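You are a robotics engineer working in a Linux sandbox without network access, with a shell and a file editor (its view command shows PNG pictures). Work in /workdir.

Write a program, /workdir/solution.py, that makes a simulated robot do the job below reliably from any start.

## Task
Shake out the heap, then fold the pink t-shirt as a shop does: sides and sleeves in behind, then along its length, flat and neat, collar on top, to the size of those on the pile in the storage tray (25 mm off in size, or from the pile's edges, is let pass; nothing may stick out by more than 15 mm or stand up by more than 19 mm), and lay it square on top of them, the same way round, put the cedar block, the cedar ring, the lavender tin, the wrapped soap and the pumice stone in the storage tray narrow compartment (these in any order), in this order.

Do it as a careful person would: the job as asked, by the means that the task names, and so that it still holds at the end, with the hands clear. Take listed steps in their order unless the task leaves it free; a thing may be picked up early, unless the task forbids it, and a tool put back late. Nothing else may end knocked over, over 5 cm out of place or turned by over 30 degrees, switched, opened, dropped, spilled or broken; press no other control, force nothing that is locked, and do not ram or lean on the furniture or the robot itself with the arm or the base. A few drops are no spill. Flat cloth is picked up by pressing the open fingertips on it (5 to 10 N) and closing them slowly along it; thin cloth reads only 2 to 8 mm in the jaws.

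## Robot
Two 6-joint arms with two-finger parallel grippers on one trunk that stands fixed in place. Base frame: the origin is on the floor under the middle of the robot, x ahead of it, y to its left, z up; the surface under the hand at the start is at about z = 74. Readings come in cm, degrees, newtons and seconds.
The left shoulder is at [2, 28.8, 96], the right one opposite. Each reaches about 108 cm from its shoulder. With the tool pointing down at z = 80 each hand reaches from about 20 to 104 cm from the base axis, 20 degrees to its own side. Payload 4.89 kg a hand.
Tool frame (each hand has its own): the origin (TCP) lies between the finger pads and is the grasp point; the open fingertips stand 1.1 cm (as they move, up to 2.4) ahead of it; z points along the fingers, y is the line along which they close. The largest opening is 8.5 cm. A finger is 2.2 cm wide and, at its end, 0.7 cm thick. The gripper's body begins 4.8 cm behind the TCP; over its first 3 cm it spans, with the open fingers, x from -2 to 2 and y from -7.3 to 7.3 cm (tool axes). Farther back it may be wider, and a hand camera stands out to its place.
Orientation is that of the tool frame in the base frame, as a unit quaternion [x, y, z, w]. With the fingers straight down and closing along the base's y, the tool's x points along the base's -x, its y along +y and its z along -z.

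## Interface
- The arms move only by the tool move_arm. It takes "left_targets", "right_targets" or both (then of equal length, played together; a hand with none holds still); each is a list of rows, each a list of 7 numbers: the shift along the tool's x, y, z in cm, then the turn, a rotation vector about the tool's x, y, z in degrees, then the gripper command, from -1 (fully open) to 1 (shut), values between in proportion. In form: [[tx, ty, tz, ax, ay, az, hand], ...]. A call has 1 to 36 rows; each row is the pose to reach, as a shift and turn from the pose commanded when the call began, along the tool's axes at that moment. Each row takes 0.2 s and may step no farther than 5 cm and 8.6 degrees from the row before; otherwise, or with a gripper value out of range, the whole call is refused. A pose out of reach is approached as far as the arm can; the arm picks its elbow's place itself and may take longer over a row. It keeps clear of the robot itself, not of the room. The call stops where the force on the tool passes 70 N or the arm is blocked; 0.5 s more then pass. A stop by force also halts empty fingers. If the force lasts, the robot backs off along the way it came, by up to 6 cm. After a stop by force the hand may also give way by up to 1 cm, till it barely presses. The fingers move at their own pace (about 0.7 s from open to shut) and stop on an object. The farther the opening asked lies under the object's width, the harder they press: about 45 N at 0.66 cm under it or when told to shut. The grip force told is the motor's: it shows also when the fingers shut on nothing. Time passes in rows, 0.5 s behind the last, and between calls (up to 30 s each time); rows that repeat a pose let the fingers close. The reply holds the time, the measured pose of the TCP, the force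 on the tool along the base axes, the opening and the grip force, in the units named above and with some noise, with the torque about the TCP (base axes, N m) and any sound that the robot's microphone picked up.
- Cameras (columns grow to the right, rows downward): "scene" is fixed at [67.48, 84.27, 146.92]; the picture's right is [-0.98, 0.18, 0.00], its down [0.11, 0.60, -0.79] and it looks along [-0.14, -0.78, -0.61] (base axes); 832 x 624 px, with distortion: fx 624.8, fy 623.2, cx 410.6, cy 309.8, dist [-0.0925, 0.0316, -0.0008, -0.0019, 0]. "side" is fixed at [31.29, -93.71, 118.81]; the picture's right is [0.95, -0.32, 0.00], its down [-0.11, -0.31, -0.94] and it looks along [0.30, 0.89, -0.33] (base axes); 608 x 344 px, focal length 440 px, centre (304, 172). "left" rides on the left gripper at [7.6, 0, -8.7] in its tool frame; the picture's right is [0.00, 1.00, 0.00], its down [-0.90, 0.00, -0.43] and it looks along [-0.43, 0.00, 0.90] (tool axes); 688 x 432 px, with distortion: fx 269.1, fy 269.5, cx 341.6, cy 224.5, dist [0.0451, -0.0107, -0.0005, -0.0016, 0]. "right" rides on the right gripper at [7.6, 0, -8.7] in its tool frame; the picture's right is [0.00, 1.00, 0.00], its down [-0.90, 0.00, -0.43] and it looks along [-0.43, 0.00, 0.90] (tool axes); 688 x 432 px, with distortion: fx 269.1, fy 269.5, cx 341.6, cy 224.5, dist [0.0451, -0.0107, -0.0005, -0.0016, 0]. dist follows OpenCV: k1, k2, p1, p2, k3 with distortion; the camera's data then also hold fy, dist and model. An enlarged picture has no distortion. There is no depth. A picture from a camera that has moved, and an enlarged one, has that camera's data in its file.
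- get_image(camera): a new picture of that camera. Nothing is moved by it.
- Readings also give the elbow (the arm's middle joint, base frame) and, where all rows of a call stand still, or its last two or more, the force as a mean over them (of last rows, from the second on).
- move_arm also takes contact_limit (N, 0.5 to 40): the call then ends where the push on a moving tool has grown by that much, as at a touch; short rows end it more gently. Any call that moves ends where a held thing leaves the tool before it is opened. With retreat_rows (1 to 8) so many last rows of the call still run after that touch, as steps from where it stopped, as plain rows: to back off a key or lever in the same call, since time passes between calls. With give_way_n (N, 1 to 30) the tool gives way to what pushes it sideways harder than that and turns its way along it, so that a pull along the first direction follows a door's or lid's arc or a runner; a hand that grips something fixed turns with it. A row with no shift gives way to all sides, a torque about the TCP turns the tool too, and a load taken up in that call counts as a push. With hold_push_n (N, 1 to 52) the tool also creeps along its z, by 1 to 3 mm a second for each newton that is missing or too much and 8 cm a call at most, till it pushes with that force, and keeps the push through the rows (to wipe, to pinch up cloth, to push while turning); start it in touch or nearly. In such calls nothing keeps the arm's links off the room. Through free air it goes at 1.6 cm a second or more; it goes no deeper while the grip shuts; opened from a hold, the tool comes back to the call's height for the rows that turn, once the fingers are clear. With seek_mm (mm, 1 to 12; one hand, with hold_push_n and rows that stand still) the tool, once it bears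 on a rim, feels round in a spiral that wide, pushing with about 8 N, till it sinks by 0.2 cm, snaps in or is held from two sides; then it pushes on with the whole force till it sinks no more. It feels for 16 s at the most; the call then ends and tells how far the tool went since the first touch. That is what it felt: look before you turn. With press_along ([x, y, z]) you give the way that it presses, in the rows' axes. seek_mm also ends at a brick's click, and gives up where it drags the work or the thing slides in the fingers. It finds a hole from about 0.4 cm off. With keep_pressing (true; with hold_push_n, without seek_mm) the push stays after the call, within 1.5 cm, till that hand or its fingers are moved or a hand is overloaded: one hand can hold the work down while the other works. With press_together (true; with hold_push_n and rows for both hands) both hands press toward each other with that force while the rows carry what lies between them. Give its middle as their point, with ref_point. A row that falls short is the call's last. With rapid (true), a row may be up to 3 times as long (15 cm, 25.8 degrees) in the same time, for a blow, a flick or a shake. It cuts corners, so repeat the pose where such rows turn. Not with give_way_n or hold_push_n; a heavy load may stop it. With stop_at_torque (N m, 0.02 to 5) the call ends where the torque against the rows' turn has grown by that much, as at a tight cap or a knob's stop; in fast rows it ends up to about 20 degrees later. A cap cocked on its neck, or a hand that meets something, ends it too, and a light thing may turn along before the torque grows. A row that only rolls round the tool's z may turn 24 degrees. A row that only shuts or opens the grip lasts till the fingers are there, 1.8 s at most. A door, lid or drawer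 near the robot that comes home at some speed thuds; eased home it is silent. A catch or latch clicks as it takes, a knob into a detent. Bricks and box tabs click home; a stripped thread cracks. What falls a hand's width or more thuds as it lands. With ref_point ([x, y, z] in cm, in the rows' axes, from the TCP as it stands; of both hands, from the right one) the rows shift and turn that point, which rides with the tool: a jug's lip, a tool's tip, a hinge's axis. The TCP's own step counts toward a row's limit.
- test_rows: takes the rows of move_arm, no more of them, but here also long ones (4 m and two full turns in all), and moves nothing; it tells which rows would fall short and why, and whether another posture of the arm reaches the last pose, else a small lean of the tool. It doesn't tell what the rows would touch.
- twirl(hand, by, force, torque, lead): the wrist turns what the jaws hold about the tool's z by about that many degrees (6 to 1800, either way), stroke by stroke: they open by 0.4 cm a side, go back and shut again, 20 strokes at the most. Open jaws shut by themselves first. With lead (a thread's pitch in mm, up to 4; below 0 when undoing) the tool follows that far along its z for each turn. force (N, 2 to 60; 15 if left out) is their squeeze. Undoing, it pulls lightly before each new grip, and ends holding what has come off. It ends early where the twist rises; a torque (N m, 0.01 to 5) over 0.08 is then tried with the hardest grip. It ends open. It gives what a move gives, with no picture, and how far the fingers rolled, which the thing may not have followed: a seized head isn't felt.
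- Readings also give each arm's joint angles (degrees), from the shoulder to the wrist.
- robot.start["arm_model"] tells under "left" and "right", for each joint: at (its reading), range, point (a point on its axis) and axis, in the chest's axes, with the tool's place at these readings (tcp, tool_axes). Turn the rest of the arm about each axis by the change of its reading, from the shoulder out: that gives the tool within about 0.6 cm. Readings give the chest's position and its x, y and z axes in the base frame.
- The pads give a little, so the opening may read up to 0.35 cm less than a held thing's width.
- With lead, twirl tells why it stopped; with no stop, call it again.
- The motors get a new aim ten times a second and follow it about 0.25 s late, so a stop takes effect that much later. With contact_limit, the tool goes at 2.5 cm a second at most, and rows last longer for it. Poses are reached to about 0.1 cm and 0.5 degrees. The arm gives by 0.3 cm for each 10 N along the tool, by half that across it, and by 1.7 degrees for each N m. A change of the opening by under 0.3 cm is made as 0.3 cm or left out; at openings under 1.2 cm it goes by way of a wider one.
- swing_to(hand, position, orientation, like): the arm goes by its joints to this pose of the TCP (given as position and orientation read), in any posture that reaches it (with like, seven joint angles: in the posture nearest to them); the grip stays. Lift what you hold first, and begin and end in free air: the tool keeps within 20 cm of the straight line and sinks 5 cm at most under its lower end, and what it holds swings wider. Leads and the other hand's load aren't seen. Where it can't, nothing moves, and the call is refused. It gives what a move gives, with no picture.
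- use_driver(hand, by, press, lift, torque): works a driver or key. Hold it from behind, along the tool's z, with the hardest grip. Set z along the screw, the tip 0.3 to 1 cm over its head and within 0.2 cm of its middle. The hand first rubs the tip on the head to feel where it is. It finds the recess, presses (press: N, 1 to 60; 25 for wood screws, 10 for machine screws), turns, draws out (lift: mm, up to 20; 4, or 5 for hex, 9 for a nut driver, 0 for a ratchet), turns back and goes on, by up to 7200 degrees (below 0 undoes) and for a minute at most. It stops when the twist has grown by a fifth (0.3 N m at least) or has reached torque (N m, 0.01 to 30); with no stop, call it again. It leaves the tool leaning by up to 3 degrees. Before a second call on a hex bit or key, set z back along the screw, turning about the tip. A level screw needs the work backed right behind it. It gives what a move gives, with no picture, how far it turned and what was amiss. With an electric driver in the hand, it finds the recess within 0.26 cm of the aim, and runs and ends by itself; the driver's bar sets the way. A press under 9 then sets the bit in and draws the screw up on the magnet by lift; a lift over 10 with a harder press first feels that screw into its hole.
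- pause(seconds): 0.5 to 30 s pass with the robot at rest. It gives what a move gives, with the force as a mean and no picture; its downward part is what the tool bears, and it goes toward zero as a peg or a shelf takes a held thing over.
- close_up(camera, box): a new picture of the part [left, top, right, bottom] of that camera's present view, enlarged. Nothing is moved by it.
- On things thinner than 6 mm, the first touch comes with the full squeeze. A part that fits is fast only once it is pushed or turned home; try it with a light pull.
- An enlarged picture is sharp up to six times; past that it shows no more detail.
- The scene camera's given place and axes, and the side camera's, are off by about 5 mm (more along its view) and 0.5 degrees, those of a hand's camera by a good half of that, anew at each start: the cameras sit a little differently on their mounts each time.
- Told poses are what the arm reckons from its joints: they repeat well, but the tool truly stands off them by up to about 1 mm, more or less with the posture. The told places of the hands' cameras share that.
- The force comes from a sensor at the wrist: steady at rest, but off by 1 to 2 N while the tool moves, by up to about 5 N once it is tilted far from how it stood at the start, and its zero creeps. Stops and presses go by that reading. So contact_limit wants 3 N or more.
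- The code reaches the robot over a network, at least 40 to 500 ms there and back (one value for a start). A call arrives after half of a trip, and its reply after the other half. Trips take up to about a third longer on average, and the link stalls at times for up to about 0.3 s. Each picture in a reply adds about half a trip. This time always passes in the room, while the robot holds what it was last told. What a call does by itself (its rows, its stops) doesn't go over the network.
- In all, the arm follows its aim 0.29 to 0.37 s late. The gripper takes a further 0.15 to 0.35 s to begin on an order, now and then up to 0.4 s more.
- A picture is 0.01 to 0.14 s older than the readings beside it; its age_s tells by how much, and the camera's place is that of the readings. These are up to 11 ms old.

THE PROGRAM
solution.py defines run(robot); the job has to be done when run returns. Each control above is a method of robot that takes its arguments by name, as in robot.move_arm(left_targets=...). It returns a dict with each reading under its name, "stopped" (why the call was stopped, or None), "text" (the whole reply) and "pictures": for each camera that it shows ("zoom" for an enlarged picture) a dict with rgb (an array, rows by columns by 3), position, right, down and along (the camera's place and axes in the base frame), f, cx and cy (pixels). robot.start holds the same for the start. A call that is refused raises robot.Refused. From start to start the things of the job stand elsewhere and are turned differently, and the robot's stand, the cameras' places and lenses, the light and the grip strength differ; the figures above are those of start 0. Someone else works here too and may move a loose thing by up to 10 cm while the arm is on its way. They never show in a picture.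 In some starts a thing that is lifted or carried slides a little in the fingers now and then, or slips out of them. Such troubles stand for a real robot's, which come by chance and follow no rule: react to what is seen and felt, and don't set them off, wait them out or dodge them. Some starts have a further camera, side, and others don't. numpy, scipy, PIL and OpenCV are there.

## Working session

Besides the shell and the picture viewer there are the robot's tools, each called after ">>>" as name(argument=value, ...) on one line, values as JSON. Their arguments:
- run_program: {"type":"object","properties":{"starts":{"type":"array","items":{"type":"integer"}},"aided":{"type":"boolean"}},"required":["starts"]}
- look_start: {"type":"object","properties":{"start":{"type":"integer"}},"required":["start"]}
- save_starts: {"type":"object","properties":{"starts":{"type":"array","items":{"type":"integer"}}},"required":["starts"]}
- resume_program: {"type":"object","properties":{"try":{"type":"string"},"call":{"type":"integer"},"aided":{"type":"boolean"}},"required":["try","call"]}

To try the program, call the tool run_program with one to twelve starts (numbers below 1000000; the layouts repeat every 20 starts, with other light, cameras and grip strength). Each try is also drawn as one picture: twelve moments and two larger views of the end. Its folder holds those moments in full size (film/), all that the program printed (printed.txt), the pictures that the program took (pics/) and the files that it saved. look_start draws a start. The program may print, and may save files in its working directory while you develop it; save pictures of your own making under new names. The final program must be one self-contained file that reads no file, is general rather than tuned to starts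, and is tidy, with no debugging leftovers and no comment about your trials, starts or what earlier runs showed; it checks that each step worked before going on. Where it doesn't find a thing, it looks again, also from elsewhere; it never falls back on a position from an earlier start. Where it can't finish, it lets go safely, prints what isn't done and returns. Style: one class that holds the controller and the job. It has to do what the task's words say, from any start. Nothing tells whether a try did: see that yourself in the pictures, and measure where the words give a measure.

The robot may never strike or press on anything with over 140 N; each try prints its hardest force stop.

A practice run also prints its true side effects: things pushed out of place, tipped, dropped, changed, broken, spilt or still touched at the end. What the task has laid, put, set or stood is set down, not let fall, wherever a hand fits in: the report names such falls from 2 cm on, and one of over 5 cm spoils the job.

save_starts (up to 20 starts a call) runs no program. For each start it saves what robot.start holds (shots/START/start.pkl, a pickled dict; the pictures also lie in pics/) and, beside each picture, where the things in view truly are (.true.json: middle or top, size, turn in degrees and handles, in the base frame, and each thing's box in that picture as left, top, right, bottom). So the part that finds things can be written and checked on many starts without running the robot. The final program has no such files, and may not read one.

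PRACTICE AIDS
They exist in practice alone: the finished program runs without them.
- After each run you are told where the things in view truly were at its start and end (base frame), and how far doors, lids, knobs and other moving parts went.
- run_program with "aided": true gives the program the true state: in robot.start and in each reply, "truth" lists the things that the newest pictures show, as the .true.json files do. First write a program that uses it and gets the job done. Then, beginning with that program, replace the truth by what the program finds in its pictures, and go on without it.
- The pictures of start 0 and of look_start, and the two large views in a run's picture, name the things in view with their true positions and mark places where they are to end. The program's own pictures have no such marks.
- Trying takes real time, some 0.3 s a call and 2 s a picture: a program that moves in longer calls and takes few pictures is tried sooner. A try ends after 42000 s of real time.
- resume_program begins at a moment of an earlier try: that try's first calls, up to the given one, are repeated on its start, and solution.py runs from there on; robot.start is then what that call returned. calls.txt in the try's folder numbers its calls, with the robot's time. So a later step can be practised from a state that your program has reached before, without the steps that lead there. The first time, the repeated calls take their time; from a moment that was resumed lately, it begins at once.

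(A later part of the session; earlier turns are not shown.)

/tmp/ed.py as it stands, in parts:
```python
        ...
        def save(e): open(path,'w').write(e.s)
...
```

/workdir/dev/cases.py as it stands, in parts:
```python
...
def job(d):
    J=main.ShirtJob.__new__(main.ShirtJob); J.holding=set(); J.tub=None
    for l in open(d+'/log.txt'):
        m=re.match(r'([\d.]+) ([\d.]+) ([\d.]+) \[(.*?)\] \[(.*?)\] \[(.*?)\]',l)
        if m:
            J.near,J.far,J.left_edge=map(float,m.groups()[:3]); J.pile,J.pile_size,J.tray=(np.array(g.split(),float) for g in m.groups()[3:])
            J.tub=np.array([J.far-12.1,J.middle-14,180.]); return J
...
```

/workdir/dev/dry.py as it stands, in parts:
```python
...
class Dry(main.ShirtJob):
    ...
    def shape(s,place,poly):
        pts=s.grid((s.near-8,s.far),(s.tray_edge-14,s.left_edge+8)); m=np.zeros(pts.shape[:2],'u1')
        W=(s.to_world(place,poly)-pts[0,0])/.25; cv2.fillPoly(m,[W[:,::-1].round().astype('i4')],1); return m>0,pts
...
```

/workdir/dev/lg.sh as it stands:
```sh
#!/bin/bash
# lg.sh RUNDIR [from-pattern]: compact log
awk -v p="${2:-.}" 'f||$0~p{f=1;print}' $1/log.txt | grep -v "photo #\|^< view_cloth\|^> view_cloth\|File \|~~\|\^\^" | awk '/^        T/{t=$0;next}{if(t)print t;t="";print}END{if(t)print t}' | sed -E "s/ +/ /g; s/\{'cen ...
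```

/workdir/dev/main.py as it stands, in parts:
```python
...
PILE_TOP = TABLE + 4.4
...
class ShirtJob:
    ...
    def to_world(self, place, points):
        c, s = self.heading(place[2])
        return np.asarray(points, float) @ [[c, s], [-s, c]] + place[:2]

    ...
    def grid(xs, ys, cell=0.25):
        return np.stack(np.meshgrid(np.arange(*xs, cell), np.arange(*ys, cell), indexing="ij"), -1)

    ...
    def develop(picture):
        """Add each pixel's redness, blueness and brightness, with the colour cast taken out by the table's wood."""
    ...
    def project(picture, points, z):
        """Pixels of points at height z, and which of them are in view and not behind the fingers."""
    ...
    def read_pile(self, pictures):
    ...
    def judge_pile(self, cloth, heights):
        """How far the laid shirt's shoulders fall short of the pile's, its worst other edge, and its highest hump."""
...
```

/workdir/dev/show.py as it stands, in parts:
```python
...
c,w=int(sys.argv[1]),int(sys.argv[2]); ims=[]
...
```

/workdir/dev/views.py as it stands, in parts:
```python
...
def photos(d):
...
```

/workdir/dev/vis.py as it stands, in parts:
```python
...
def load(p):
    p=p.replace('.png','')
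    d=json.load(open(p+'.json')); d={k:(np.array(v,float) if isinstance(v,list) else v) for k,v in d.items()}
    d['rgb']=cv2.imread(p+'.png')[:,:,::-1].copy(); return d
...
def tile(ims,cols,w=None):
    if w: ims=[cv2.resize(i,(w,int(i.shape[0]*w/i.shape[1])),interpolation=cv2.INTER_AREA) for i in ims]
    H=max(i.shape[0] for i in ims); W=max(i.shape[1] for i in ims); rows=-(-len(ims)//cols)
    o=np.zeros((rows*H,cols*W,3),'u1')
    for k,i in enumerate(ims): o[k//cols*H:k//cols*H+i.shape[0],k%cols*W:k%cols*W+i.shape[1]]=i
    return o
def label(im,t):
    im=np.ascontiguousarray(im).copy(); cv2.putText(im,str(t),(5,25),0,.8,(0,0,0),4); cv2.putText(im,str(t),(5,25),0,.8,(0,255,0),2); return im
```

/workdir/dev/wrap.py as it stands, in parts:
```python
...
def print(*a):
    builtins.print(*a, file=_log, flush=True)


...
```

View /workdir/dev/o.png

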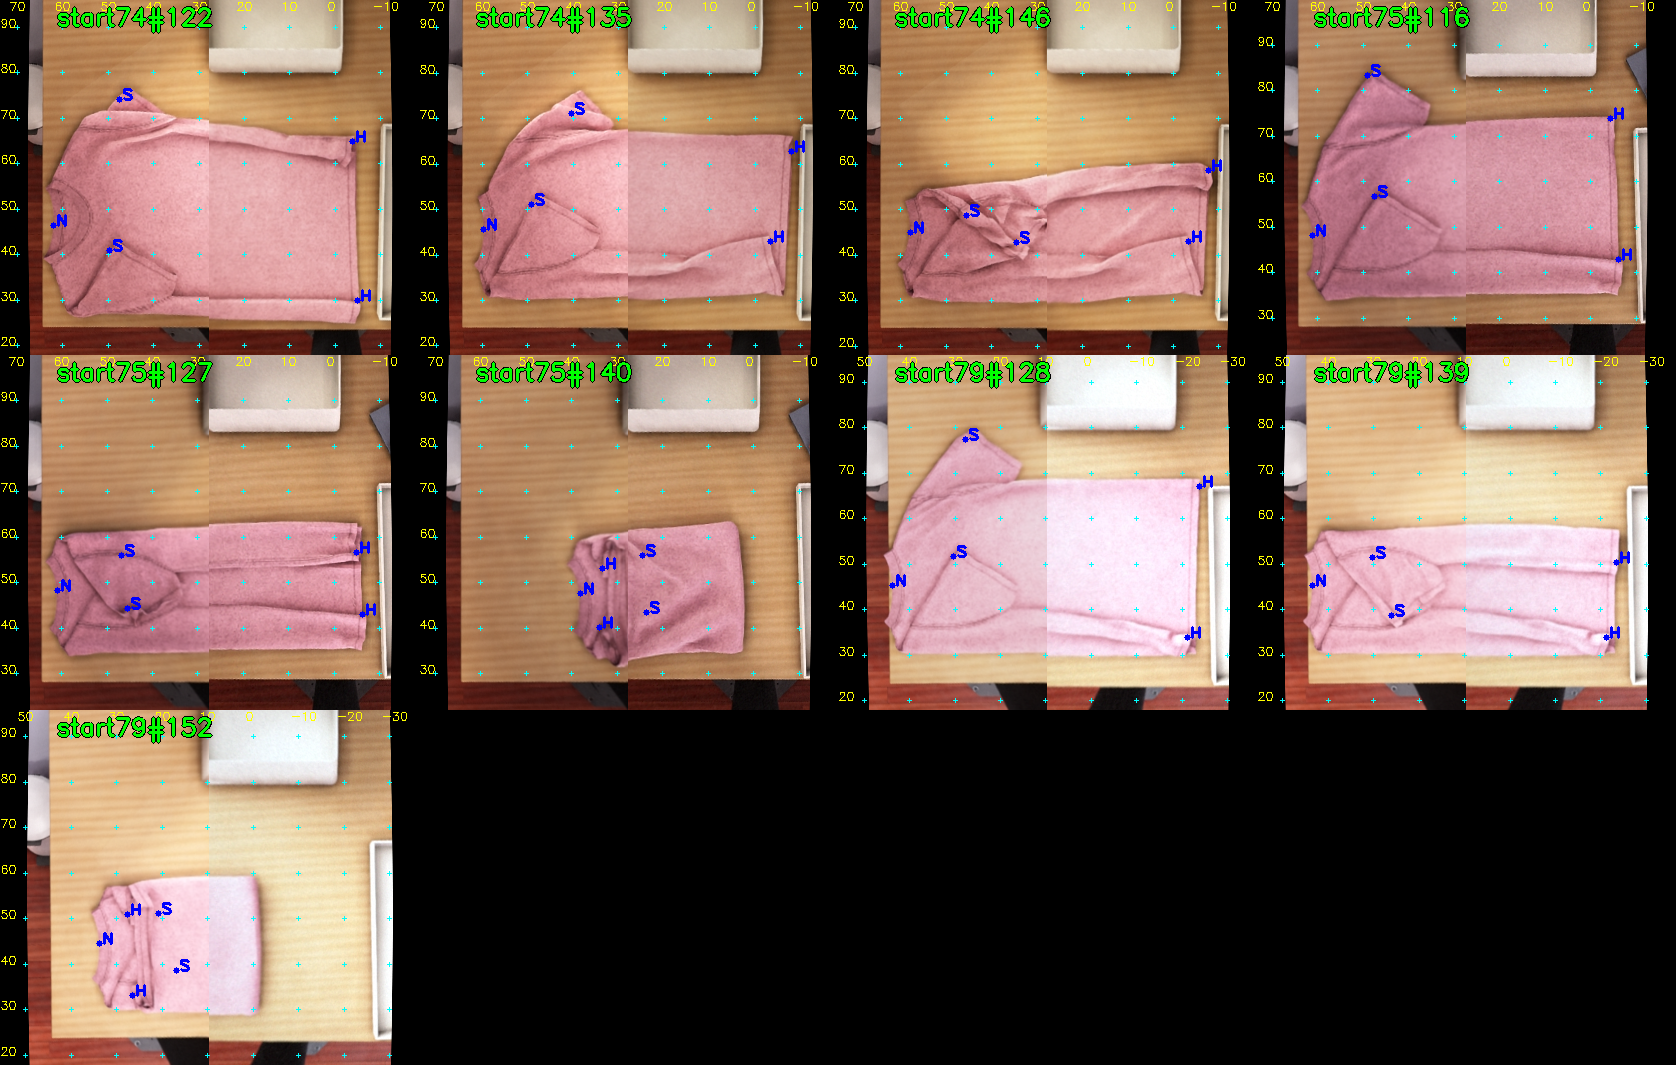

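```bash
cd /workdir; for s in 75 79; do dev/lg.sh runs/016_start$s "> lay_on_pile" | sed '/> find_tray/,$d' | grep -v "^> \(view_pile\|judge\|release\)" | grep -v " n[0-9]* | r \[[^|]*$" | cut -c1-200 | sed -E 's/ F\[[^]]*\]//g'; ls runs/016_start$s/pics | grep zoom.png | tr '\n' ' '; done
```

```text
> lay_on_pile ([47.9 21.1 95.6] [38.1 28.0] <(348, 384)> <(348, 384, 2)>) 
> end_of ([47.9 21.1 95.6] <(16330, 2)> 1) 
< end_of ([45.4 38.6 95.6] 11.6) 
 8773s c302.9 #145 n10 | l [57.5 34.7 92.1 5.4 -11.9 -0.2] w8.53 g0 | r [34.2 32.2 91.7 6.0 0.0 -0.2] e0.5 w8.49 g0 
> pinch ({left:[57.4 35.8 74.4 5.6 -11.5 -4.3] right:[34.3 33.5 74.4 5.6 0.4 -4.3]} 8.5 0.496 {left:[57.7 32.1 74.4 5.6 -10.9 -10.7] right:[34.7 29.8 74.4 5.6 1.0 -10.7]}) 
 8813s c305.3 #146 n7 | l [57.3 35.8 73.5 5.6 -11.6 -4.1] w8.53 g1 | r [34.3 33.5 73.6 5.3 0.3 -4.5] w8.53 g0 
 T ([53.2 33.3 75.0] [40.0 33.8 75.8] [55.9 24.5 75.0] [43.5 23.6 76.0] [47.7 38.1 74.2]) top_z: 78.3, lies_open: 0.29}
 8966s c308.8 #147 n13 {hold_push_n:9} | l [57.7 32.0 74.6 5.7 -10.4 -10.9] w1.77 g3 | r [34.7 29.8 74.3 5.6 1.2 -10.4] e0.7 w1.71 g1 
 T ([53.5 31.5 76.9] [40.1 31.3 77.9] [55.7 24.4 75.2] [43.6 23.4 76.1] [48.3 34.0 75.6]) top_z: 78.2, lies_open: 0.25}
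 9097s c311.3 #148 n1 | l [57.8 31.9 74.7 5.4 -10.6 -11.2] w1.08 g19 | r [34.7 29.8 74.4 5.5 1.5 -10.6] w0.68 g16 
 T ([53.5 31.4 76.9] [40.0 30.3 78.1] [55.7 24.4 75.2] [43.6 23.5 76.1] [48.3 33.6 75.7]) top_z: 78.3, lies_open: 0.25}
 9496s c319.3 #149 n36 | l [32.2 -25.0 110.1 92.4 -12.7 -4.1] e0.8 w0.78 g19 | r [33.6 -48.5 110.5 92.6 -4.0 2.7] e0.5 w0.43 g21 
 T ([33.4 -29.3 111.3] [36.4 -43.4 112.1] [31.2 -29.5 98.2] [34.6 -40.0 101.2] [30.9 -34.5 111.6]) top_z: 114.1, lies_open: 0.06}
 9681s c323.7 #151 n16 | l [60.4 -23.3 80.5 92.8 -18.4 -5.3] w0.78 g20 | r [61.6 -47.1 80.6 92.4 -24.7 -0.8] w0.43 g20 
 T ([61.6 -27.5 81.6] [64.2 -41.6 81.0] [48.8 -28.8 80.1] [51.9 -38.2 78.9] [59.8 -32.9 82.7]) top_z: 84.3, lies_open: 0.25}
 9840s c327.0 #153 n6 | l [62.1 -22.8 91.9 92.6 -10.0 -6.5] w4.0 g0 | r [63.7 -47.1 92.0 92.6 -24.7 -0.3] w4.03 g0 
 T ([62.8 -27.6 79.2] [64.6 -41.2 78.8] [48.7 -28.9 80.2] [51.9 -38.2 78.9] [65.9 -32.0 78.6]) top_z: 82.5, lies_open: 0.28}
< lay_on_pile ([70.7 -35.0 182.5] 11.9) 
 variant 1
 9849s c329.8 #154 n5 | l [47.9 12.5 99.0 92.8 -0.0 0.2] w3.97 g0 | r [63.8 -47.2 98.1 92.6 -24.8 -0.2] w4.03 g0 
< view_pile (<(15229, 2)> <(15229,)>) 
< judge_pile (0.384 2.2 2.0) 
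 9879s c338.7 #163 n6 | l [54.2 -23.8 98.4 92.3 0.5 0.2] w8.53 g0 | r [55.2 -47.6 98.4 92.4 -0.1 -0.2] w8.53 g0 
> draw_taut ([70.7 -35.0 182.5] 2.1 1.1) 
 9995s c342.6 #164 n15 | l [56.4 -26.0 85.4 92.8 0.7 -0.2] w0.0 g17 | r [57.3 -45.0 85.4 92.6 0.2 0.0] w0.0 g15 
 T ([62.8 -27.6 79.2] [64.6 -41.2 78.7] [48.7 -28.8 80.2] [52.0 -38.2 78.9] [65.9 -32.0 78.6]) top_z: 82.4, lies_open: 0.28}
 10001s c344.8 #165 n6 | l [48.1 12.5 99.1 92.7 -0.2 -0.0] w0.0 g17 | r [57.2 -45.0 91.4 92.6 0.2 0.1] w0.0 g15 
< view_pile (<(14909, 2)> <(14909,)>) 
< judge_pile (0.759 2.0 2.5) 
 10034s c353.6 #174 n6 | l [54.2 -23.7 98.4 92.7 0.3 0.0] w8.53 g0 | r [55.1 -47.7 98.4 92.3 -0.4 -0.6] w8.53 g0 
> smooth_shoulders ([70.7 -35.0 182.5] 11.9) 
 10216s c358.9 #175 n22 | l [71.3 -23.1 90.5 92.4 30.6 0.9] w0.0 g12 | r [72.1 -46.7 90.5 92.5 30.1 1.6] w0.0 g17 
 T ([62.8 -27.5 79.0] [64.6 -41.1 78.8] [49.9 -28.5 79.8] [52.4 -38.1 78.9] [66.8 -32.5 78.6]) top_z: 84.3, lies_open: 0.28}
 10226s c361.8 #176 n6 | l [47.8 12.5 99.1 92.4 0.1 0.1] w0.0 g13 | r [72.2 -46.7 96.5 92.5 30.1 1.6] w0.0 g17 
< view_pile (<(14627, 2)> <(14627,)>) 
< judge_pile (0.634 3.2 3.0) 
 10262s c371.1 #185 n6 | l [54.2 -23.7 98.3 92.4 0.5 0.3] w8.53 g0 | r [55.3 -47.5 98.4 92.4 0.1 0.1] w8.53 g0 
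> smooth_shoulders ([70.7 -35.0 182.5] 9.9 (2.3 1.8 1.3)) 
 10392s c376.4 #186 n22 | l [71.3 -25.0 90.4 92.4 30.4 1.1] w0.0 g16 | r [72.1 -44.7 90.4 92.5 30.0 1.5] w0.0 g16 
 T ([62.8 -27.6 78.9] [64.6 -41.0 78.8] [50.8 -28.3 79.8] [52.8 -38.0 78.9] [67.9 -32.9 78.6]) top_z: 85.0, lies_open: 0.28}
 10401s c379.4 #187 n6 | l [47.8 12.4 98.9 92.4 0.2 0.0] w0.0 g17 | r [72.1 -44.8 96.3 92.5 30.0 1.5] w0.0 g16 
< view_pile (<(14486, 2)> <(14486,)>) 
< judge_pile (-0.366 3.4 3.8) 
 10437s c390.0 #196 n14 | l [47.7 72.5 116.2 -89.6 0.0 -0.2] w8.49 g0 
178_zoom.png 189_zoom.png 200_zoom.png 211_zoom.png 297_zoom.png > lay_on_pile ([44.2 16.9 90.6] [37.1 29.8] <(348, 371)> <(348, 371, 2)>) 
> end_of ([44.2 16.9 90.6] <(16761, 2)> 1) 
< end_of ([44.0 33.2 90.6] 10.9) 
 10337s c364.0 #157 n11 | l [55.0 28.4 92.0 0.6 -11.8 0.2] w8.51 g0 | r [33.3 28.0 91.9 0.5 0.2 0.0] w8.51 g0 
> pinch ({left:[55.0 29.4 74.4 0.6 -12.0 -4.3] right:[33.2 29.2 74.4 0.6 0.0 -4.3]} 8.5 0.496 {left:[55.0 25.6 74.4 0.6 -11.9 -10.8] right:[33.2 25.4 74.4 0.6 0.1 -10.8]}) 
 10378s c366.5 #158 n7 | l [55.0 29.3 73.6 0.5 -11.9 -4.5] w8.51 g0 | r [33.1 29.1 73.6 0.6 -0.1 -4.6] w8.51 g0 
 T ([51.1 27.6 75.3] [33.1 26.6 74.8] [51.2 20.8 74.5] [38.5 16.9 75.6] [44.6 33.8 74.2]) top_z: 78.1, lies_open: 0.29}
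 10605s c370.9 #159 n13 {hold_push_n:9} | l [55.0 25.7 74.7 0.5 -12.0 -11.0] w1.71 g2 | r [33.3 25.6 74.6 0.6 0.1 -10.4] w1.6 g5 
 T ([51.0 25.9 76.7] [33.1 25.8 74.8] [51.1 20.9 74.6] [38.5 16.9 75.6] [44.6 28.7 75.1]) top_z: 78.4, lies_open: 0.25}
 10761s c373.8 #160 n1 | l [55.0 25.6 74.8 0.6 -11.9 -11.0] w0.95 g28 | r [33.3 25.5 74.7 0.5 0.3 -10.3] w0.81 g20 
 T ([50.9 25.7 76.9] [33.1 25.5 75.1] [51.1 21.0 74.5] [38.5 16.9 75.6] [44.7 28.4 75.4]) top_z: 78.6, lies_open: 0.25}
 11110s c381.9 #161 n35 | l [27.7 -41.4 108.6 92.3 -22.0 -18.0] e0.6 w0.87 g25 | r [29.0 -63.6 109.0 92.1 -0.1 -0.1] e0.5 w0.59 g14 
 T ([29.4 -45.1 110.2] [29.1 -63.6 109.3] [27.0 -47.6 99.8] [31.4 -56.1 97.2] [26.9 -52.1 109.5]) top_z: 113.1, lies_open: 0.07}
 11340s c386.9 #163 n16 | l [54.4 -40.1 80.5 92.4 -7.1 -19.4] w0.87 g25 | r [55.1 -62.6 80.4 92.3 -25.2 -1.1] w0.59 g15 
 T ([55.5 -43.8 82.6] [55.4 -62.6 80.5] [45.8 -47.6 79.5] [44.8 -55.6 79.3] [53.6 -51.0 81.9]) top_z: 84.5, lies_open: 0.24}
 11488s c390.4 #165 n6 | l [55.0 -38.6 91.9 92.0 4.7 -13.6] w4.0 g0 | r [57.3 -62.5 92.0 92.6 -25.1 -0.3] w4.0 g0 
 T ([57.3 -44.2 79.6] [56.1 -62.7 79.2] [45.7 -47.5 79.5] [44.8 -55.7 79.2] [54.8 -51.4 79.9]) top_z: 83.6, lies_open: 0.25}
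< lay_on_pile ([65.2 -51.0 182.2] 11.2) 
 variant 1
 11508s c393.4 #166 n5 | l [47.9 -5.4 99.0 91.9 -0.1 0.1] w4.0 g0 | r [57.2 -62.5 98.0 92.7 -25.2 -0.3] w4.0 g0 
< view_pile (<(15461, 2)> <(15461,)>) 
< judge_pile (2.0 4.7 3.5) 
 11545s c404.0 #175 n6 | l [49.0 -40.4 98.4 92.3 8.2 -13.8] w8.51 g0 | r [49.7 -62.8 98.3 92.1 0.0 -0.2] w8.51 g0 
> draw_taut ([65.2 -51.0 182.2] 2.1 1.1) 
 11642s c408.1 #176 n15 | l [51.0 -42.0 85.3 92.4 8.1 -11.0] w0.0 g22 | r [51.6 -61.0 85.3 91.9 0.2 0.0] w0.0 g23 
 T ([57.2 -44.2 79.0] [56.1 -62.7 79.2] [45.8 -47.6 79.5] [44.7 -55.7 79.3] [61.5 -50.9 78.7]) top_z: 83.3, lies_open: 0.27}
 11649s c410.1 #177 n5 | l [48.1 -5.3 98.9 92.4 0.1 -0.6] w0.0 g22 | r [51.7 -61.0 91.4 92.1 0.2 0.0] w0.0 g22 
< view_pile (<(16418, 2)> <(16418,)>) 
< judge_pile (0.889 4.9 3.2) 
 11687s c420.9 #186 n6 | l [48.7 -40.4 98.4 92.1 8.0 -13.9] w8.48 g0 | r [49.4 -63.0 98.4 91.9 -0.4 -0.1] w8.51 g0 
> smooth_shoulders ([65.2 -51.0 182.2] 11.2) 
 11785s c426.4 #187 n22 | l [65.9 -39.8 90.4 92.0 40.5 -12.1] w0.0 g20 | r [66.7 -62.2 90.5 92.0 30.0 1.0] w0.0 g22 
 T ([57.2 -44.3 79.1] [56.1 -62.7 79.1] [45.8 -47.6 79.5] [44.8 -55.7 79.3] [61.5 -50.9 78.8]) top_z: 83.3, lies_open: 0.28}
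 11795s c429.5 #188 n5 | l [47.9 -5.2 99.1 91.9 -0.1 -0.1] w0.0 g20 | r [66.7 -62.2 96.5 92.1 30.0 1.0] w0.0 g23 
< view_pile (<(16747, 2)> <(16747,)>) 
< judge_pile (-0.111 4.2 3.2) 
 11832s c440.5 #197 n6 | l [48.8 -40.4 98.3 92.3 8.2 -13.9] w8.51 g0 | r [49.7 -62.8 98.3 92.1 -0.0 0.2] w8.51 g0 
> smooth_shoulders ([65.2 -51.0 182.2] 9.2 (2.3 1.8 1.3)) 
 11961s c446.0 #198 n22 | l [65.9 -41.7 90.5 92.0 43.7 -16.9] w0.0 g21 | r [66.5 -60.1 90.4 92.2 30.1 1.3] w0.0 g21 
 T ([57.9 -44.2 79.0] [56.1 -62.7 79.2] [49.6 -46.8 80.1] [46.4 -54.5 79.2] [63.1 -51.8 79.3]) top_z: 86.4, lies_open: 0.26}
 11974s c448.3 #199 n6 | l [47.9 -5.4 98.9 91.9 0.7 -0.5] w0.0 g21 | r [66.6 -60.1 96.4 92.2 30.1 1.3] w0.0 g22 
 T ([57.9 -44.2 79.0] [56.1 -62.7 79.2] [49.6 -46.8 80.1] [46.4 -54.5 79.2] [63.1 -51.8 79.3]) top_z: 86.4, lies_open: 0.26}
< view_pile (<(17230, 2)> <(17230,)>) 
< judge_pile (-2.9 6.4 4.8) 
 12007s c460.1 #208 n13 | l [47.8 54.7 116.0 -89.8 -0.1 -0.2] w8.51 g0 
187_zoom.png 198_zoom.png 209_zoom.png 220_zoom.png 
```

```bash
cd /workdir; cat dev/show.py; python3 dev/show.py 4 420 $(ls runs/016_start75/pics/*zoom*.png | head -4) $(ls runs/016_start79/pics/*zoom*.png | head -4)
```

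```text
"""python3 dev/show.py COLS WIDTH pic[:l,t,r,b] ... -> dev/o.png"""
import sys
from PIL import Image, ImageDraw
c,w=int(sys.argv[1]),int(sys.argv[2]); ims=[]
for a in sys.argv[3:]:
    p,*b=a.split(':'); i=Image.open(p).convert('RGB')
    if b: i=i.crop(tuple(map(int,b[0].split(','))))
    i=i.resize((w,round(i.size[1]*w/i.size[0])),Image.LANCZOS); ImageDraw.Draw(i).text((3,3),p.split('/')[-3][4:]+' '+p.split('/')[-1][:-4],fill=(0,255,0)); ims.append(i)
h=max(i.size[1] for i in ims); o=Image.new('RGB',(c*w,h*((len(ims)+c-1)//c)))
for k,i in enumerate(ims): o.paste(i,(k%c*w,k//c*h))
o.save('/workdir/dev/o.png')
```

View /workdir/dev/o.png

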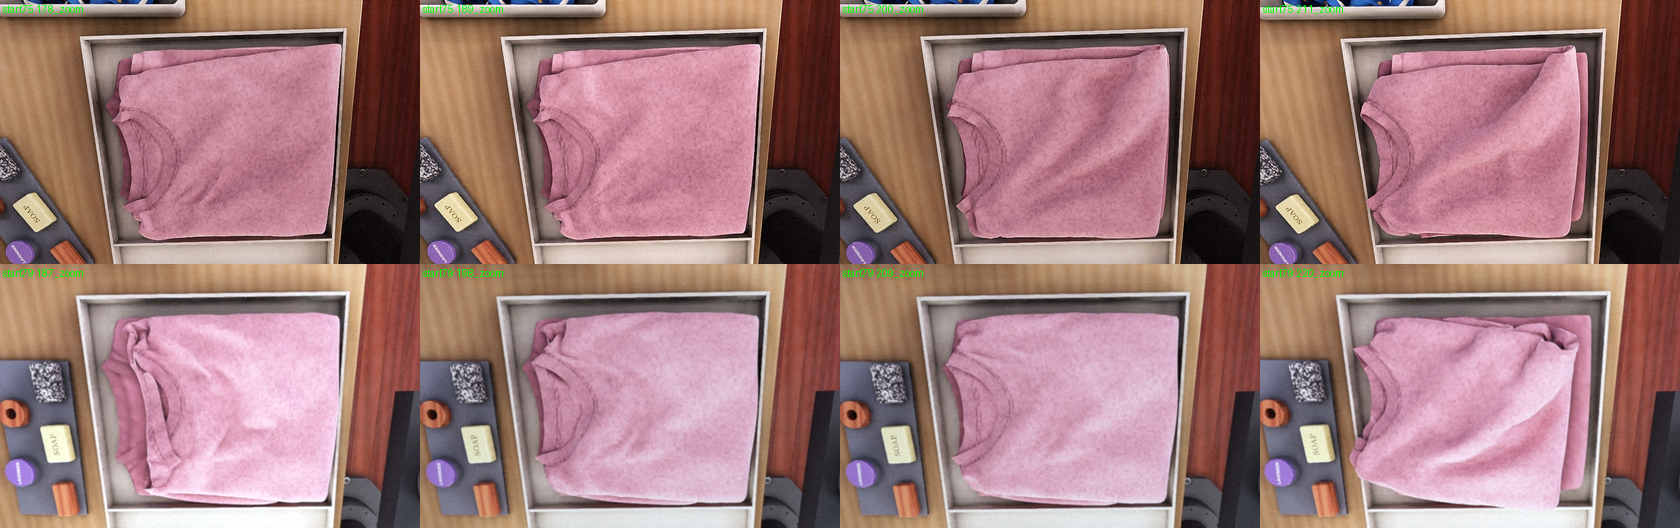

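```bash
cd /workdir; cat > dev/t13.py <<'EOF'
from cases import *
from main import *
def pic(J,p): return dict(J.develop({a:b for a,b in load(p).items() if not isinstance(b,str)}),shut=False)
ims=[]
for d in sys.argv[1:]:
    J=job(d); P=[p for p in photos(d) if p[0]=='view_pile']; ims1=[]
    P=[P[i:i+2] for i in range(0,len(P),3)][:4]
    for a,b in P:
        pics=[pic(J,a[1]),pic(J,b[1])]; cloth,h=J.read_pile(pics); print(d,a[3],np.round(J.judge_pile(cloth,h),1),'median %.1f max %.1f'%(np.median(h),np.percentile(h,99.8)))
        local=J.grid((-26,26),(-22,22)); H=np.zeros(local.shape[:2]); idx=np.round((cloth-local[0,0])/.25).astype(int); H[idx[:,0],idx[:,1]]=h
        im=cv2.applyColorMap(np.clip(H/6*255,0,255).astype('u1'),cv2.COLORMAP_TURBO)[...,::-1].copy()
        u,v,_=J.project(pics[0],J.to_world(J.pile,local),PILE_TOP+np.where(H>0,H,1.5)); rgb=cv2.remap(pics[0]['rgb'],u,v,cv2.INTER_LINEAR)
        out=[]
        for i in (rgb,im):
            i=cv2.resize(i,None,fx=1.2,fy=1.2); c=((np.array([[-18.6,-14.3],[18.6,14.3]])-local[0,0])/.25*1.2).astype(int)[:,::-1]; cv2.rectangle(i,tuple(c[0].tolist()),tuple(c[1].tolist()),(255,255,255),1); out.append(i[::-1,::-1].copy())
        ims.append(label(np.hstack(out),d[-2:]+a[3]))
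save('dev/o.png',tile(ims,4))
EOF
python3 dev/t13.py runs/016_start75 runs/016_start79; cp dev/o.png dev/o2.png; ls runs/016_start79/pics | sed -n '/187_zoom.png/,/212/p' | grep png | tr '\n' ' '; python3 dev/show.py 2 820 runs/016_start75/pics/179_scene.png:480,150,832,380 runs/016_start79/pics/210_scene.png:480,130,832,360
```

```text
runs/016_start75 #156 [0.5 2.2 2. ] median 2.1 max 4.1
runs/016_start75 #167 [0.7 1.9 2.5] median 2.1 max 4.8
runs/016_start75 #178 [0.6 3.1 3. ] median 1.8 max 5.1
runs/016_start75 #189 [-0.3  3.4  3.8] median 2.3 max 6.3
runs/016_start79 #168 [1.9 4.6 3.8] median 3.3 max 7.3
runs/016_start79 #179 [0.7 4.8 3.2] median 3.1 max 6.6
runs/016_start79 #190 [-0.   4.1  3.5] median 3.1 max 6.8
runs/016_start79 #201 [-3.   6.4  4.8] median 3.1 max 8.1
187_zoom.png 188_scene.png 189_side.png 194_right.png 196_right.png 197_right.png 198_zoom.png 199_scene.png 200_side.png 205_right.png 207_right.png 208_right.png 209_zoom.png 210_scene.png 211_side.png 216_right.png 218_right.png 219_right.png 220_zoom.png 221_scene.png 222_side.png 225_right.png 227_right.png 229_right.png 231_right.png 233_right.png 241_right.png 243_right.png 246_right.png 248_right.png 250_right.png 252_right.png 254_right.png 264_right.png 266_right.png 268_right.png 271_right.png 273_right.png 275_right.png 277_right.png 287_right.png 289_right.png 291_right.png 293_right.png 295_right.png 298_right.png 300_right.png 309_right.png 312_right.png 314_right.png 316_right.png 318_right.png 320_right.png 322_right.png 332_right.png 334_right.png 336_right.png 338_right.png 340_right.png 342_right.png 346_right.png 348_right.png 350_right.png 352_right.png 354_right.png 356_right.png 358_right.png 368_right.png 370_right.png 372_right.png 374_right.png 376_right.png 378_right.png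 380_right.png 390_right.png 392_right.png 394_right.png 396_right.png 398_right.png 401_right.png 403_right.png 412_right.png 414_right.png 416_right.png 418_right.png 421_right.png 423_right.png 425_right.png 434_right.png 436_right.png 438_right.png 441_right.png 443_right.png 445_right.png 447_right.png 456_right.png 459_right.png 461_right.png 463_right.png 465_right.png 467_right.png 469_right.png 479_right.png 481_right.png 483_right.png 485_right.png 487_right.png 489_right.png 491_right.png 500_right.png 503_right.png 505_right.png 507_right.png 509_right.png 511_right.png 513_right.png 522_right.png 524_right.png 527_right.png 529_right.png 531_right.png 533_right.png 535_right.png 544_right.png 546_right.png 548_right.png 550_right.png 553_right.png 555_right.png 557_right.png 566_right.png 568_right.png 570_right.png 572_right.png 574_right.png 576_right.png 578_right.png 588_right.png 590_right.png 592_right.png 594_right.png 596_right.png 598_right.png 600_right.png 610_right.png 612_right.png 614_right.png 616_right.png 618_right.png 620_right.png 622_right.png 631_right.png 633_right.png 636_right.png 638_right.png 640_right.png 642_right.png 644_right.png 654_left.png 662_left.png 
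```

View /workdir/dev/o2.png

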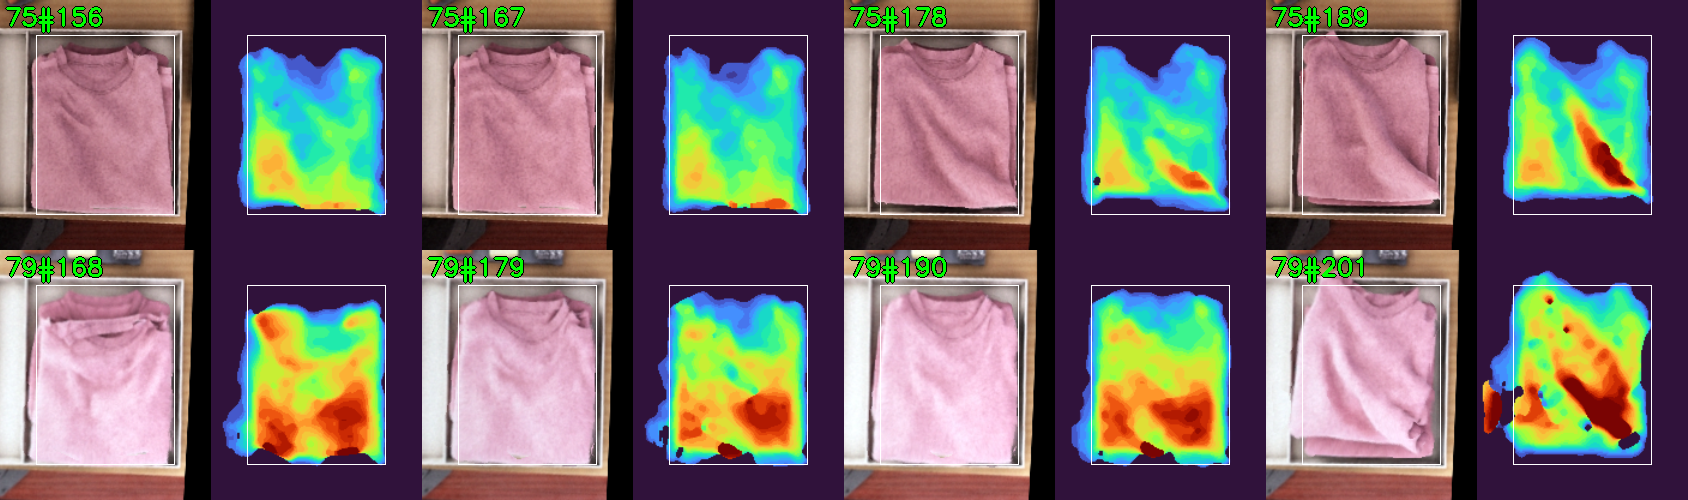

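```bash
cd /workdir; python3 dev/show.py 2 830 runs/016_start75/pics/179_scene.png:480,150,832,330 runs/016_start79/pics/210_scene.png:480,130,832,310 runs/016_start75/pics/180_side.png:120,120,520,320 runs/016_start79/pics/211_side.png:120,130,520,330 runs/016_start75/pics/154_scene.png:200,240,560,450 runs/016_start79/pics/164_scene.png:260,220,620,430 2>&1 | tail -1; ls runs/016_start75/pics | sed -n '/^14[0-9]/,/^181/p' | grep png | tr '\n' ' '; ls runs/016_start79/pics | sed -n '/^15[5-9]/,/^188/p' | grep png | tr '\n' ' '
```

```text
FileNotFoundError: [Errno 2] No such file or directory: 'runs/016_start79/pics/164_scene.png'
143_left.png 144_right.png 145_scene.png 151_scene.png 152_right.png 154_scene.png 157_left.png 158_right.png 159_scene.png 161_right.png 168_scene.png 170_scene.png 174_right.png 176_right.png 177_right.png 178_zoom.png 179_scene.png 180_side.png 185_right.png 187_right.png 188_right.png 189_zoom.png 190_scene.png 191_side.png 196_right.png 198_right.png 199_right.png 200_zoom.png 201_scene.png 202_side.png 207_right.png 209_right.png 210_right.png 211_zoom.png 212_scene.png 213_side.png 216_right.png 218_right.png 220_right.png 222_right.png 225_right.png 232_right.png 235_right.png 237_right.png 239_right.png 246_right.png 249_right.png 251_right.png 253_right.png 261_right.png 263_right.png 265_right.png 267_right.png 275_right.png 277_right.png 279_right.png 281_right.png 289_right.png 290_scene.png 293_right.png 295_right.png 296_right.png 297_zoom.png 298_scene.png 299_side.png 305_scene.png 307_scene.png 309_scene.png 310_left.png 312_scene.png 314_scene.png 316_scene.png 320_left.png 321_right.png 322_scene.png 155_scene.png 160_scene.png 161_right.png 163_scene.png 166_left.png 167_right.png 168_scene.png 170_right.png 177_scene.png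 179_scene.png 183_right.png 185_right.png 186_right.png 187_zoom.png 
```

```bash
cd /workdir; python3 dev/show.py 2 830 runs/016_start75/pics/179_scene.png:480,150,832,330 runs/016_start79/pics/210_scene.png:480,130,832,310 runs/016_start75/pics/180_side.png:120,120,520,320 runs/016_start79/pics/211_side.png:120,130,520,330 runs/016_start75/pics/159_scene.png:300,260,700,460 runs/016_start79/pics/168_scene.png:300,230,700,430 2>&1 | tail -1
```

```text
(no output)
```

View /workdir/dev/o.png

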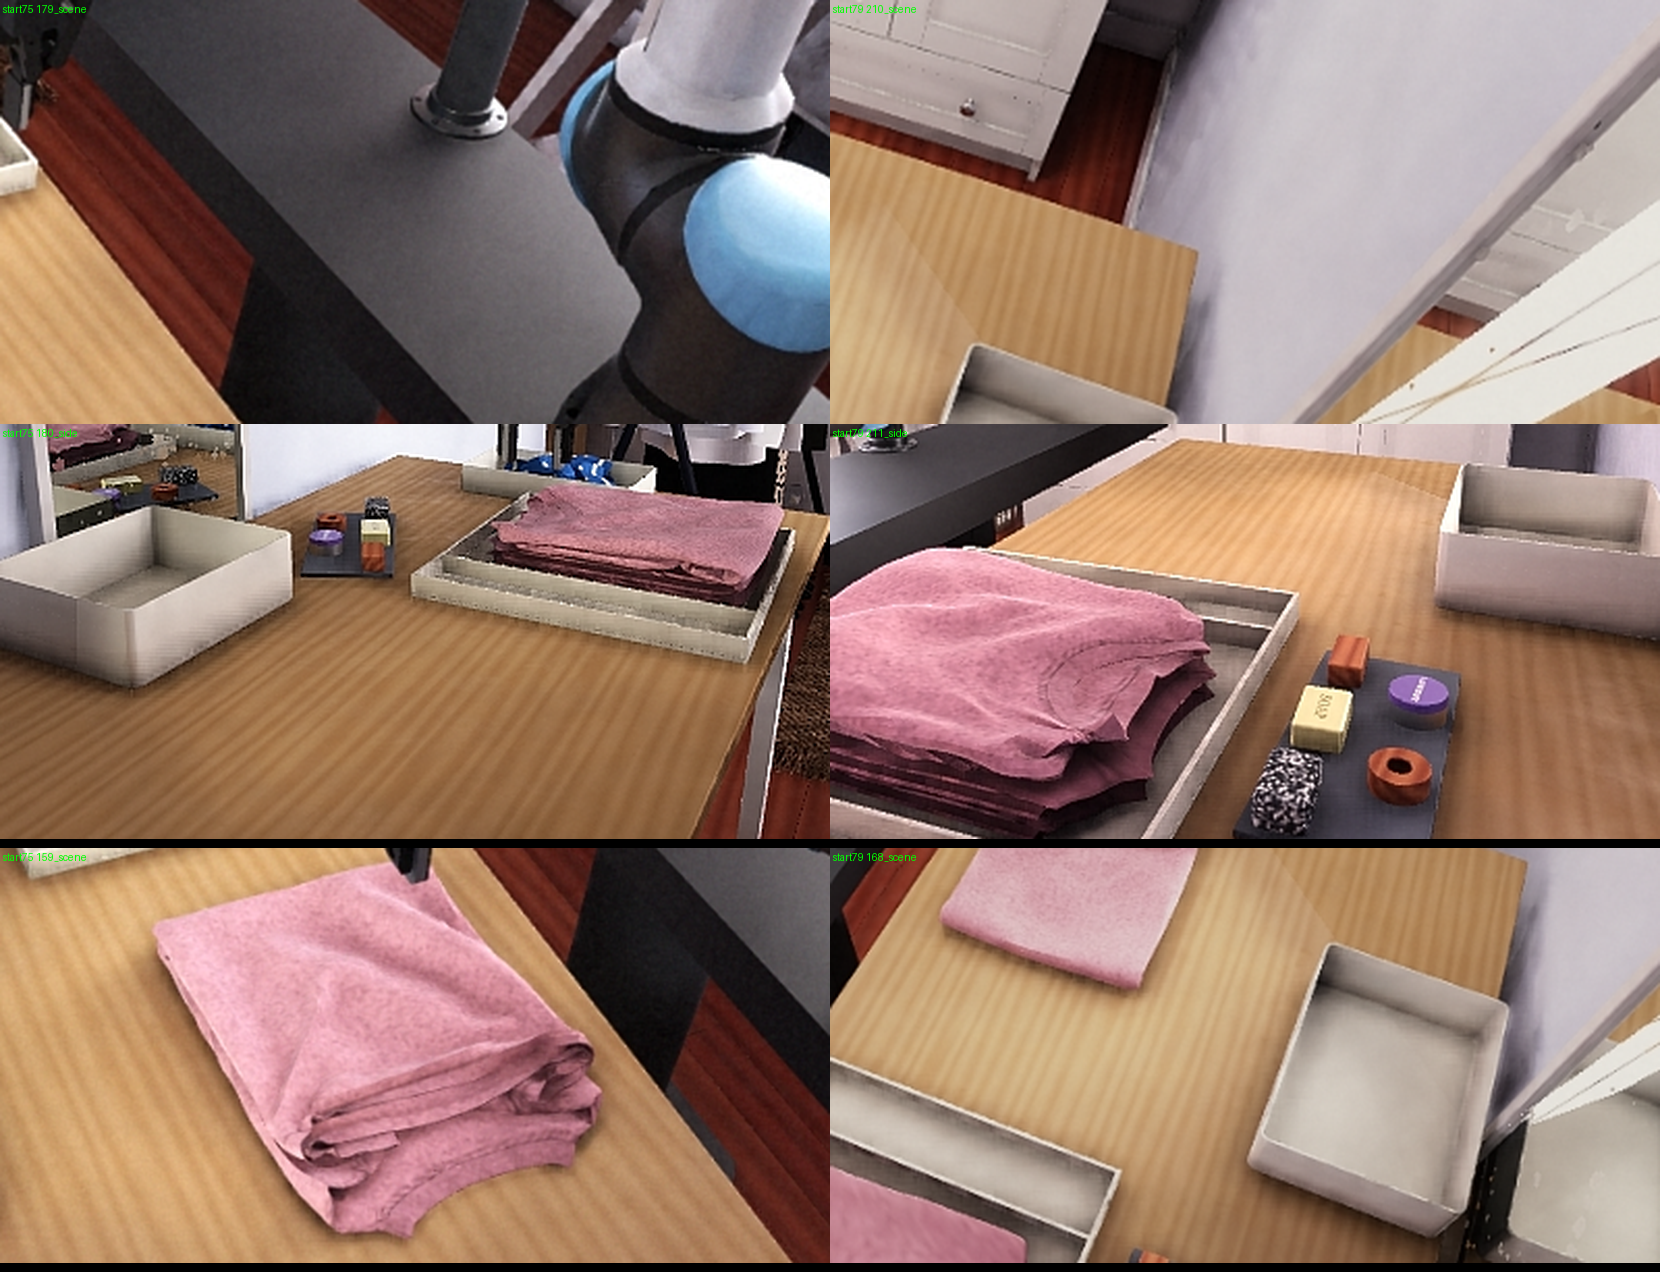

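```bash
cd /workdir; for r in 010 011 012 013; do d=runs/${r}_start7; ls -la --time-style=full-iso $d | awk '{print $6,substr($7,1,8),$9}' | tr '\n' ';'; echo; head -3 $d/calls.txt | cut -c1-150; grep -m2 " c[0-9]" $d/log.txt | cut -c1-120; tail -2 $d/log.txt | cut -c1-120; done; nproc
```

```text
  ;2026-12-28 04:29:32 .;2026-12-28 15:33:20 ..;1970-01-01 00:00:00 calls.txt;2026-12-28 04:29:32 film;1970-01-01 00:00:00 film.png;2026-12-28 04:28:15 log.txt;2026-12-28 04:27:38 pics;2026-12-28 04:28:15 printed.txt;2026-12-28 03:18:52 solution.py;
1 2.6 s move_arm
2 2.9 s get_image
3 3.0 s get_image
   3031s c128.4 #1 n5   | r [47.9 -36.8 116.0 90.1 -0.2 -0.0] e0.1 F[0.5 1.3 1.0] w8.51 g0 
   3039s c130.6 #2 n7   | l [76.6 22.0 112.1 0.0 -5.0 0.1] e0.0 F[0.2 -0.2 -0.2] w8.51 g0 
RuntimeError: the arm was stopped (out of reach)

  ;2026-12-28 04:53:34 .;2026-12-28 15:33:20 ..;1970-01-01 00:00:00 calls.txt;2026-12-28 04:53:34 film;1970-01-01 00:00:00 film.png;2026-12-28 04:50:29 log.txt;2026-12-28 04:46:16 pics;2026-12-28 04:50:29 printed.txt;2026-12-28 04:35:59 solution.py;
1 2.6 s move_arm
2 2.9 s get_image
3 3.0 s get_image
   8s c128.4 #1 n5   | r [47.9 -36.8 116.0 90.1 -0.2 -0.0] e0.1 F[0.5 1.3 1.0] w8.51 g0 
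   14s c130.6 #2 n7   | l [76.6 22.0 112.1 0.0 -5.0 0.1] e0.0 F[0.2 -0.2 -0.2] w8.51 g0 
RuntimeError: what the hand held has slipped out of its fingers

  ;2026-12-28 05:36:18 .;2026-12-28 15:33:20 ..;1970-01-01 00:00:00 calls.txt;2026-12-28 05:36:18 film;1970-01-01 00:00:00 film.png;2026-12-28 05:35:17 log.txt;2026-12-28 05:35:21 pics;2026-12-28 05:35:21 printed.txt;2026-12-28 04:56:00 solution.py;
1 2.6 s move_arm
2 2.9 s get_image
3 3.0 s get_image
   8s c128.4 #1 n5   | r [47.9 -36.8 116.0 90.1 -0.2 -0.0] e0.1 F[0.5 1.3 1.0] w8.51 g0 
   12s c130.6 #2 n7   | l [76.6 22.0 112.1 0.0 -5.0 0.1] e0.0 F[0.2 -0.2 -0.2] w8.51 g0 
   2354s c253.4 #66 n3   | r [47.1 -42.1 106.7 90.1 0.1 -9.7] e0.1 F[0.0 0.5 0.7] w8.51 g0 
   photo #67 right
  ;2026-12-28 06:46:10 .;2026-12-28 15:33:20 ..;1970-01-01 00:00:00 calls.txt;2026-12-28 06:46:10 film;1970-01-01 00:00:00 film.png;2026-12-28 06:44:53 log.txt;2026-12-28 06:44:57 pics;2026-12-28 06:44:57 printed.txt;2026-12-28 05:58:16 solution.py;
1 2.6 s move_arm
2 2.9 s get_image
3 3.0 s get_image
   9s c127.8 #1 n2   | l [54.0 27.6 116.8 -89.8 -0.0 0.2] e0.0 F[0.3 -0.3 -0.1] w8.51 g0 | r [54.0 -11.2 116.8 90.1 -0.1
   44s c131.4 #7 n10   | l [61.3 36.1 74.0 -89.8 -0.1 0.1] e0.1 F[0.8 -0.7 0.4] w5.99 g0 | r [61.2 -22.6 73.9 89.8 0.0 0
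   2795s c243.0 #73 n3   | r [47.1 -42.0 106.8 89.8 0.1 -9.7] e0.1 F[-0.3 0.3 1.1] w8.48 g0 
   photo #74 right
2
```

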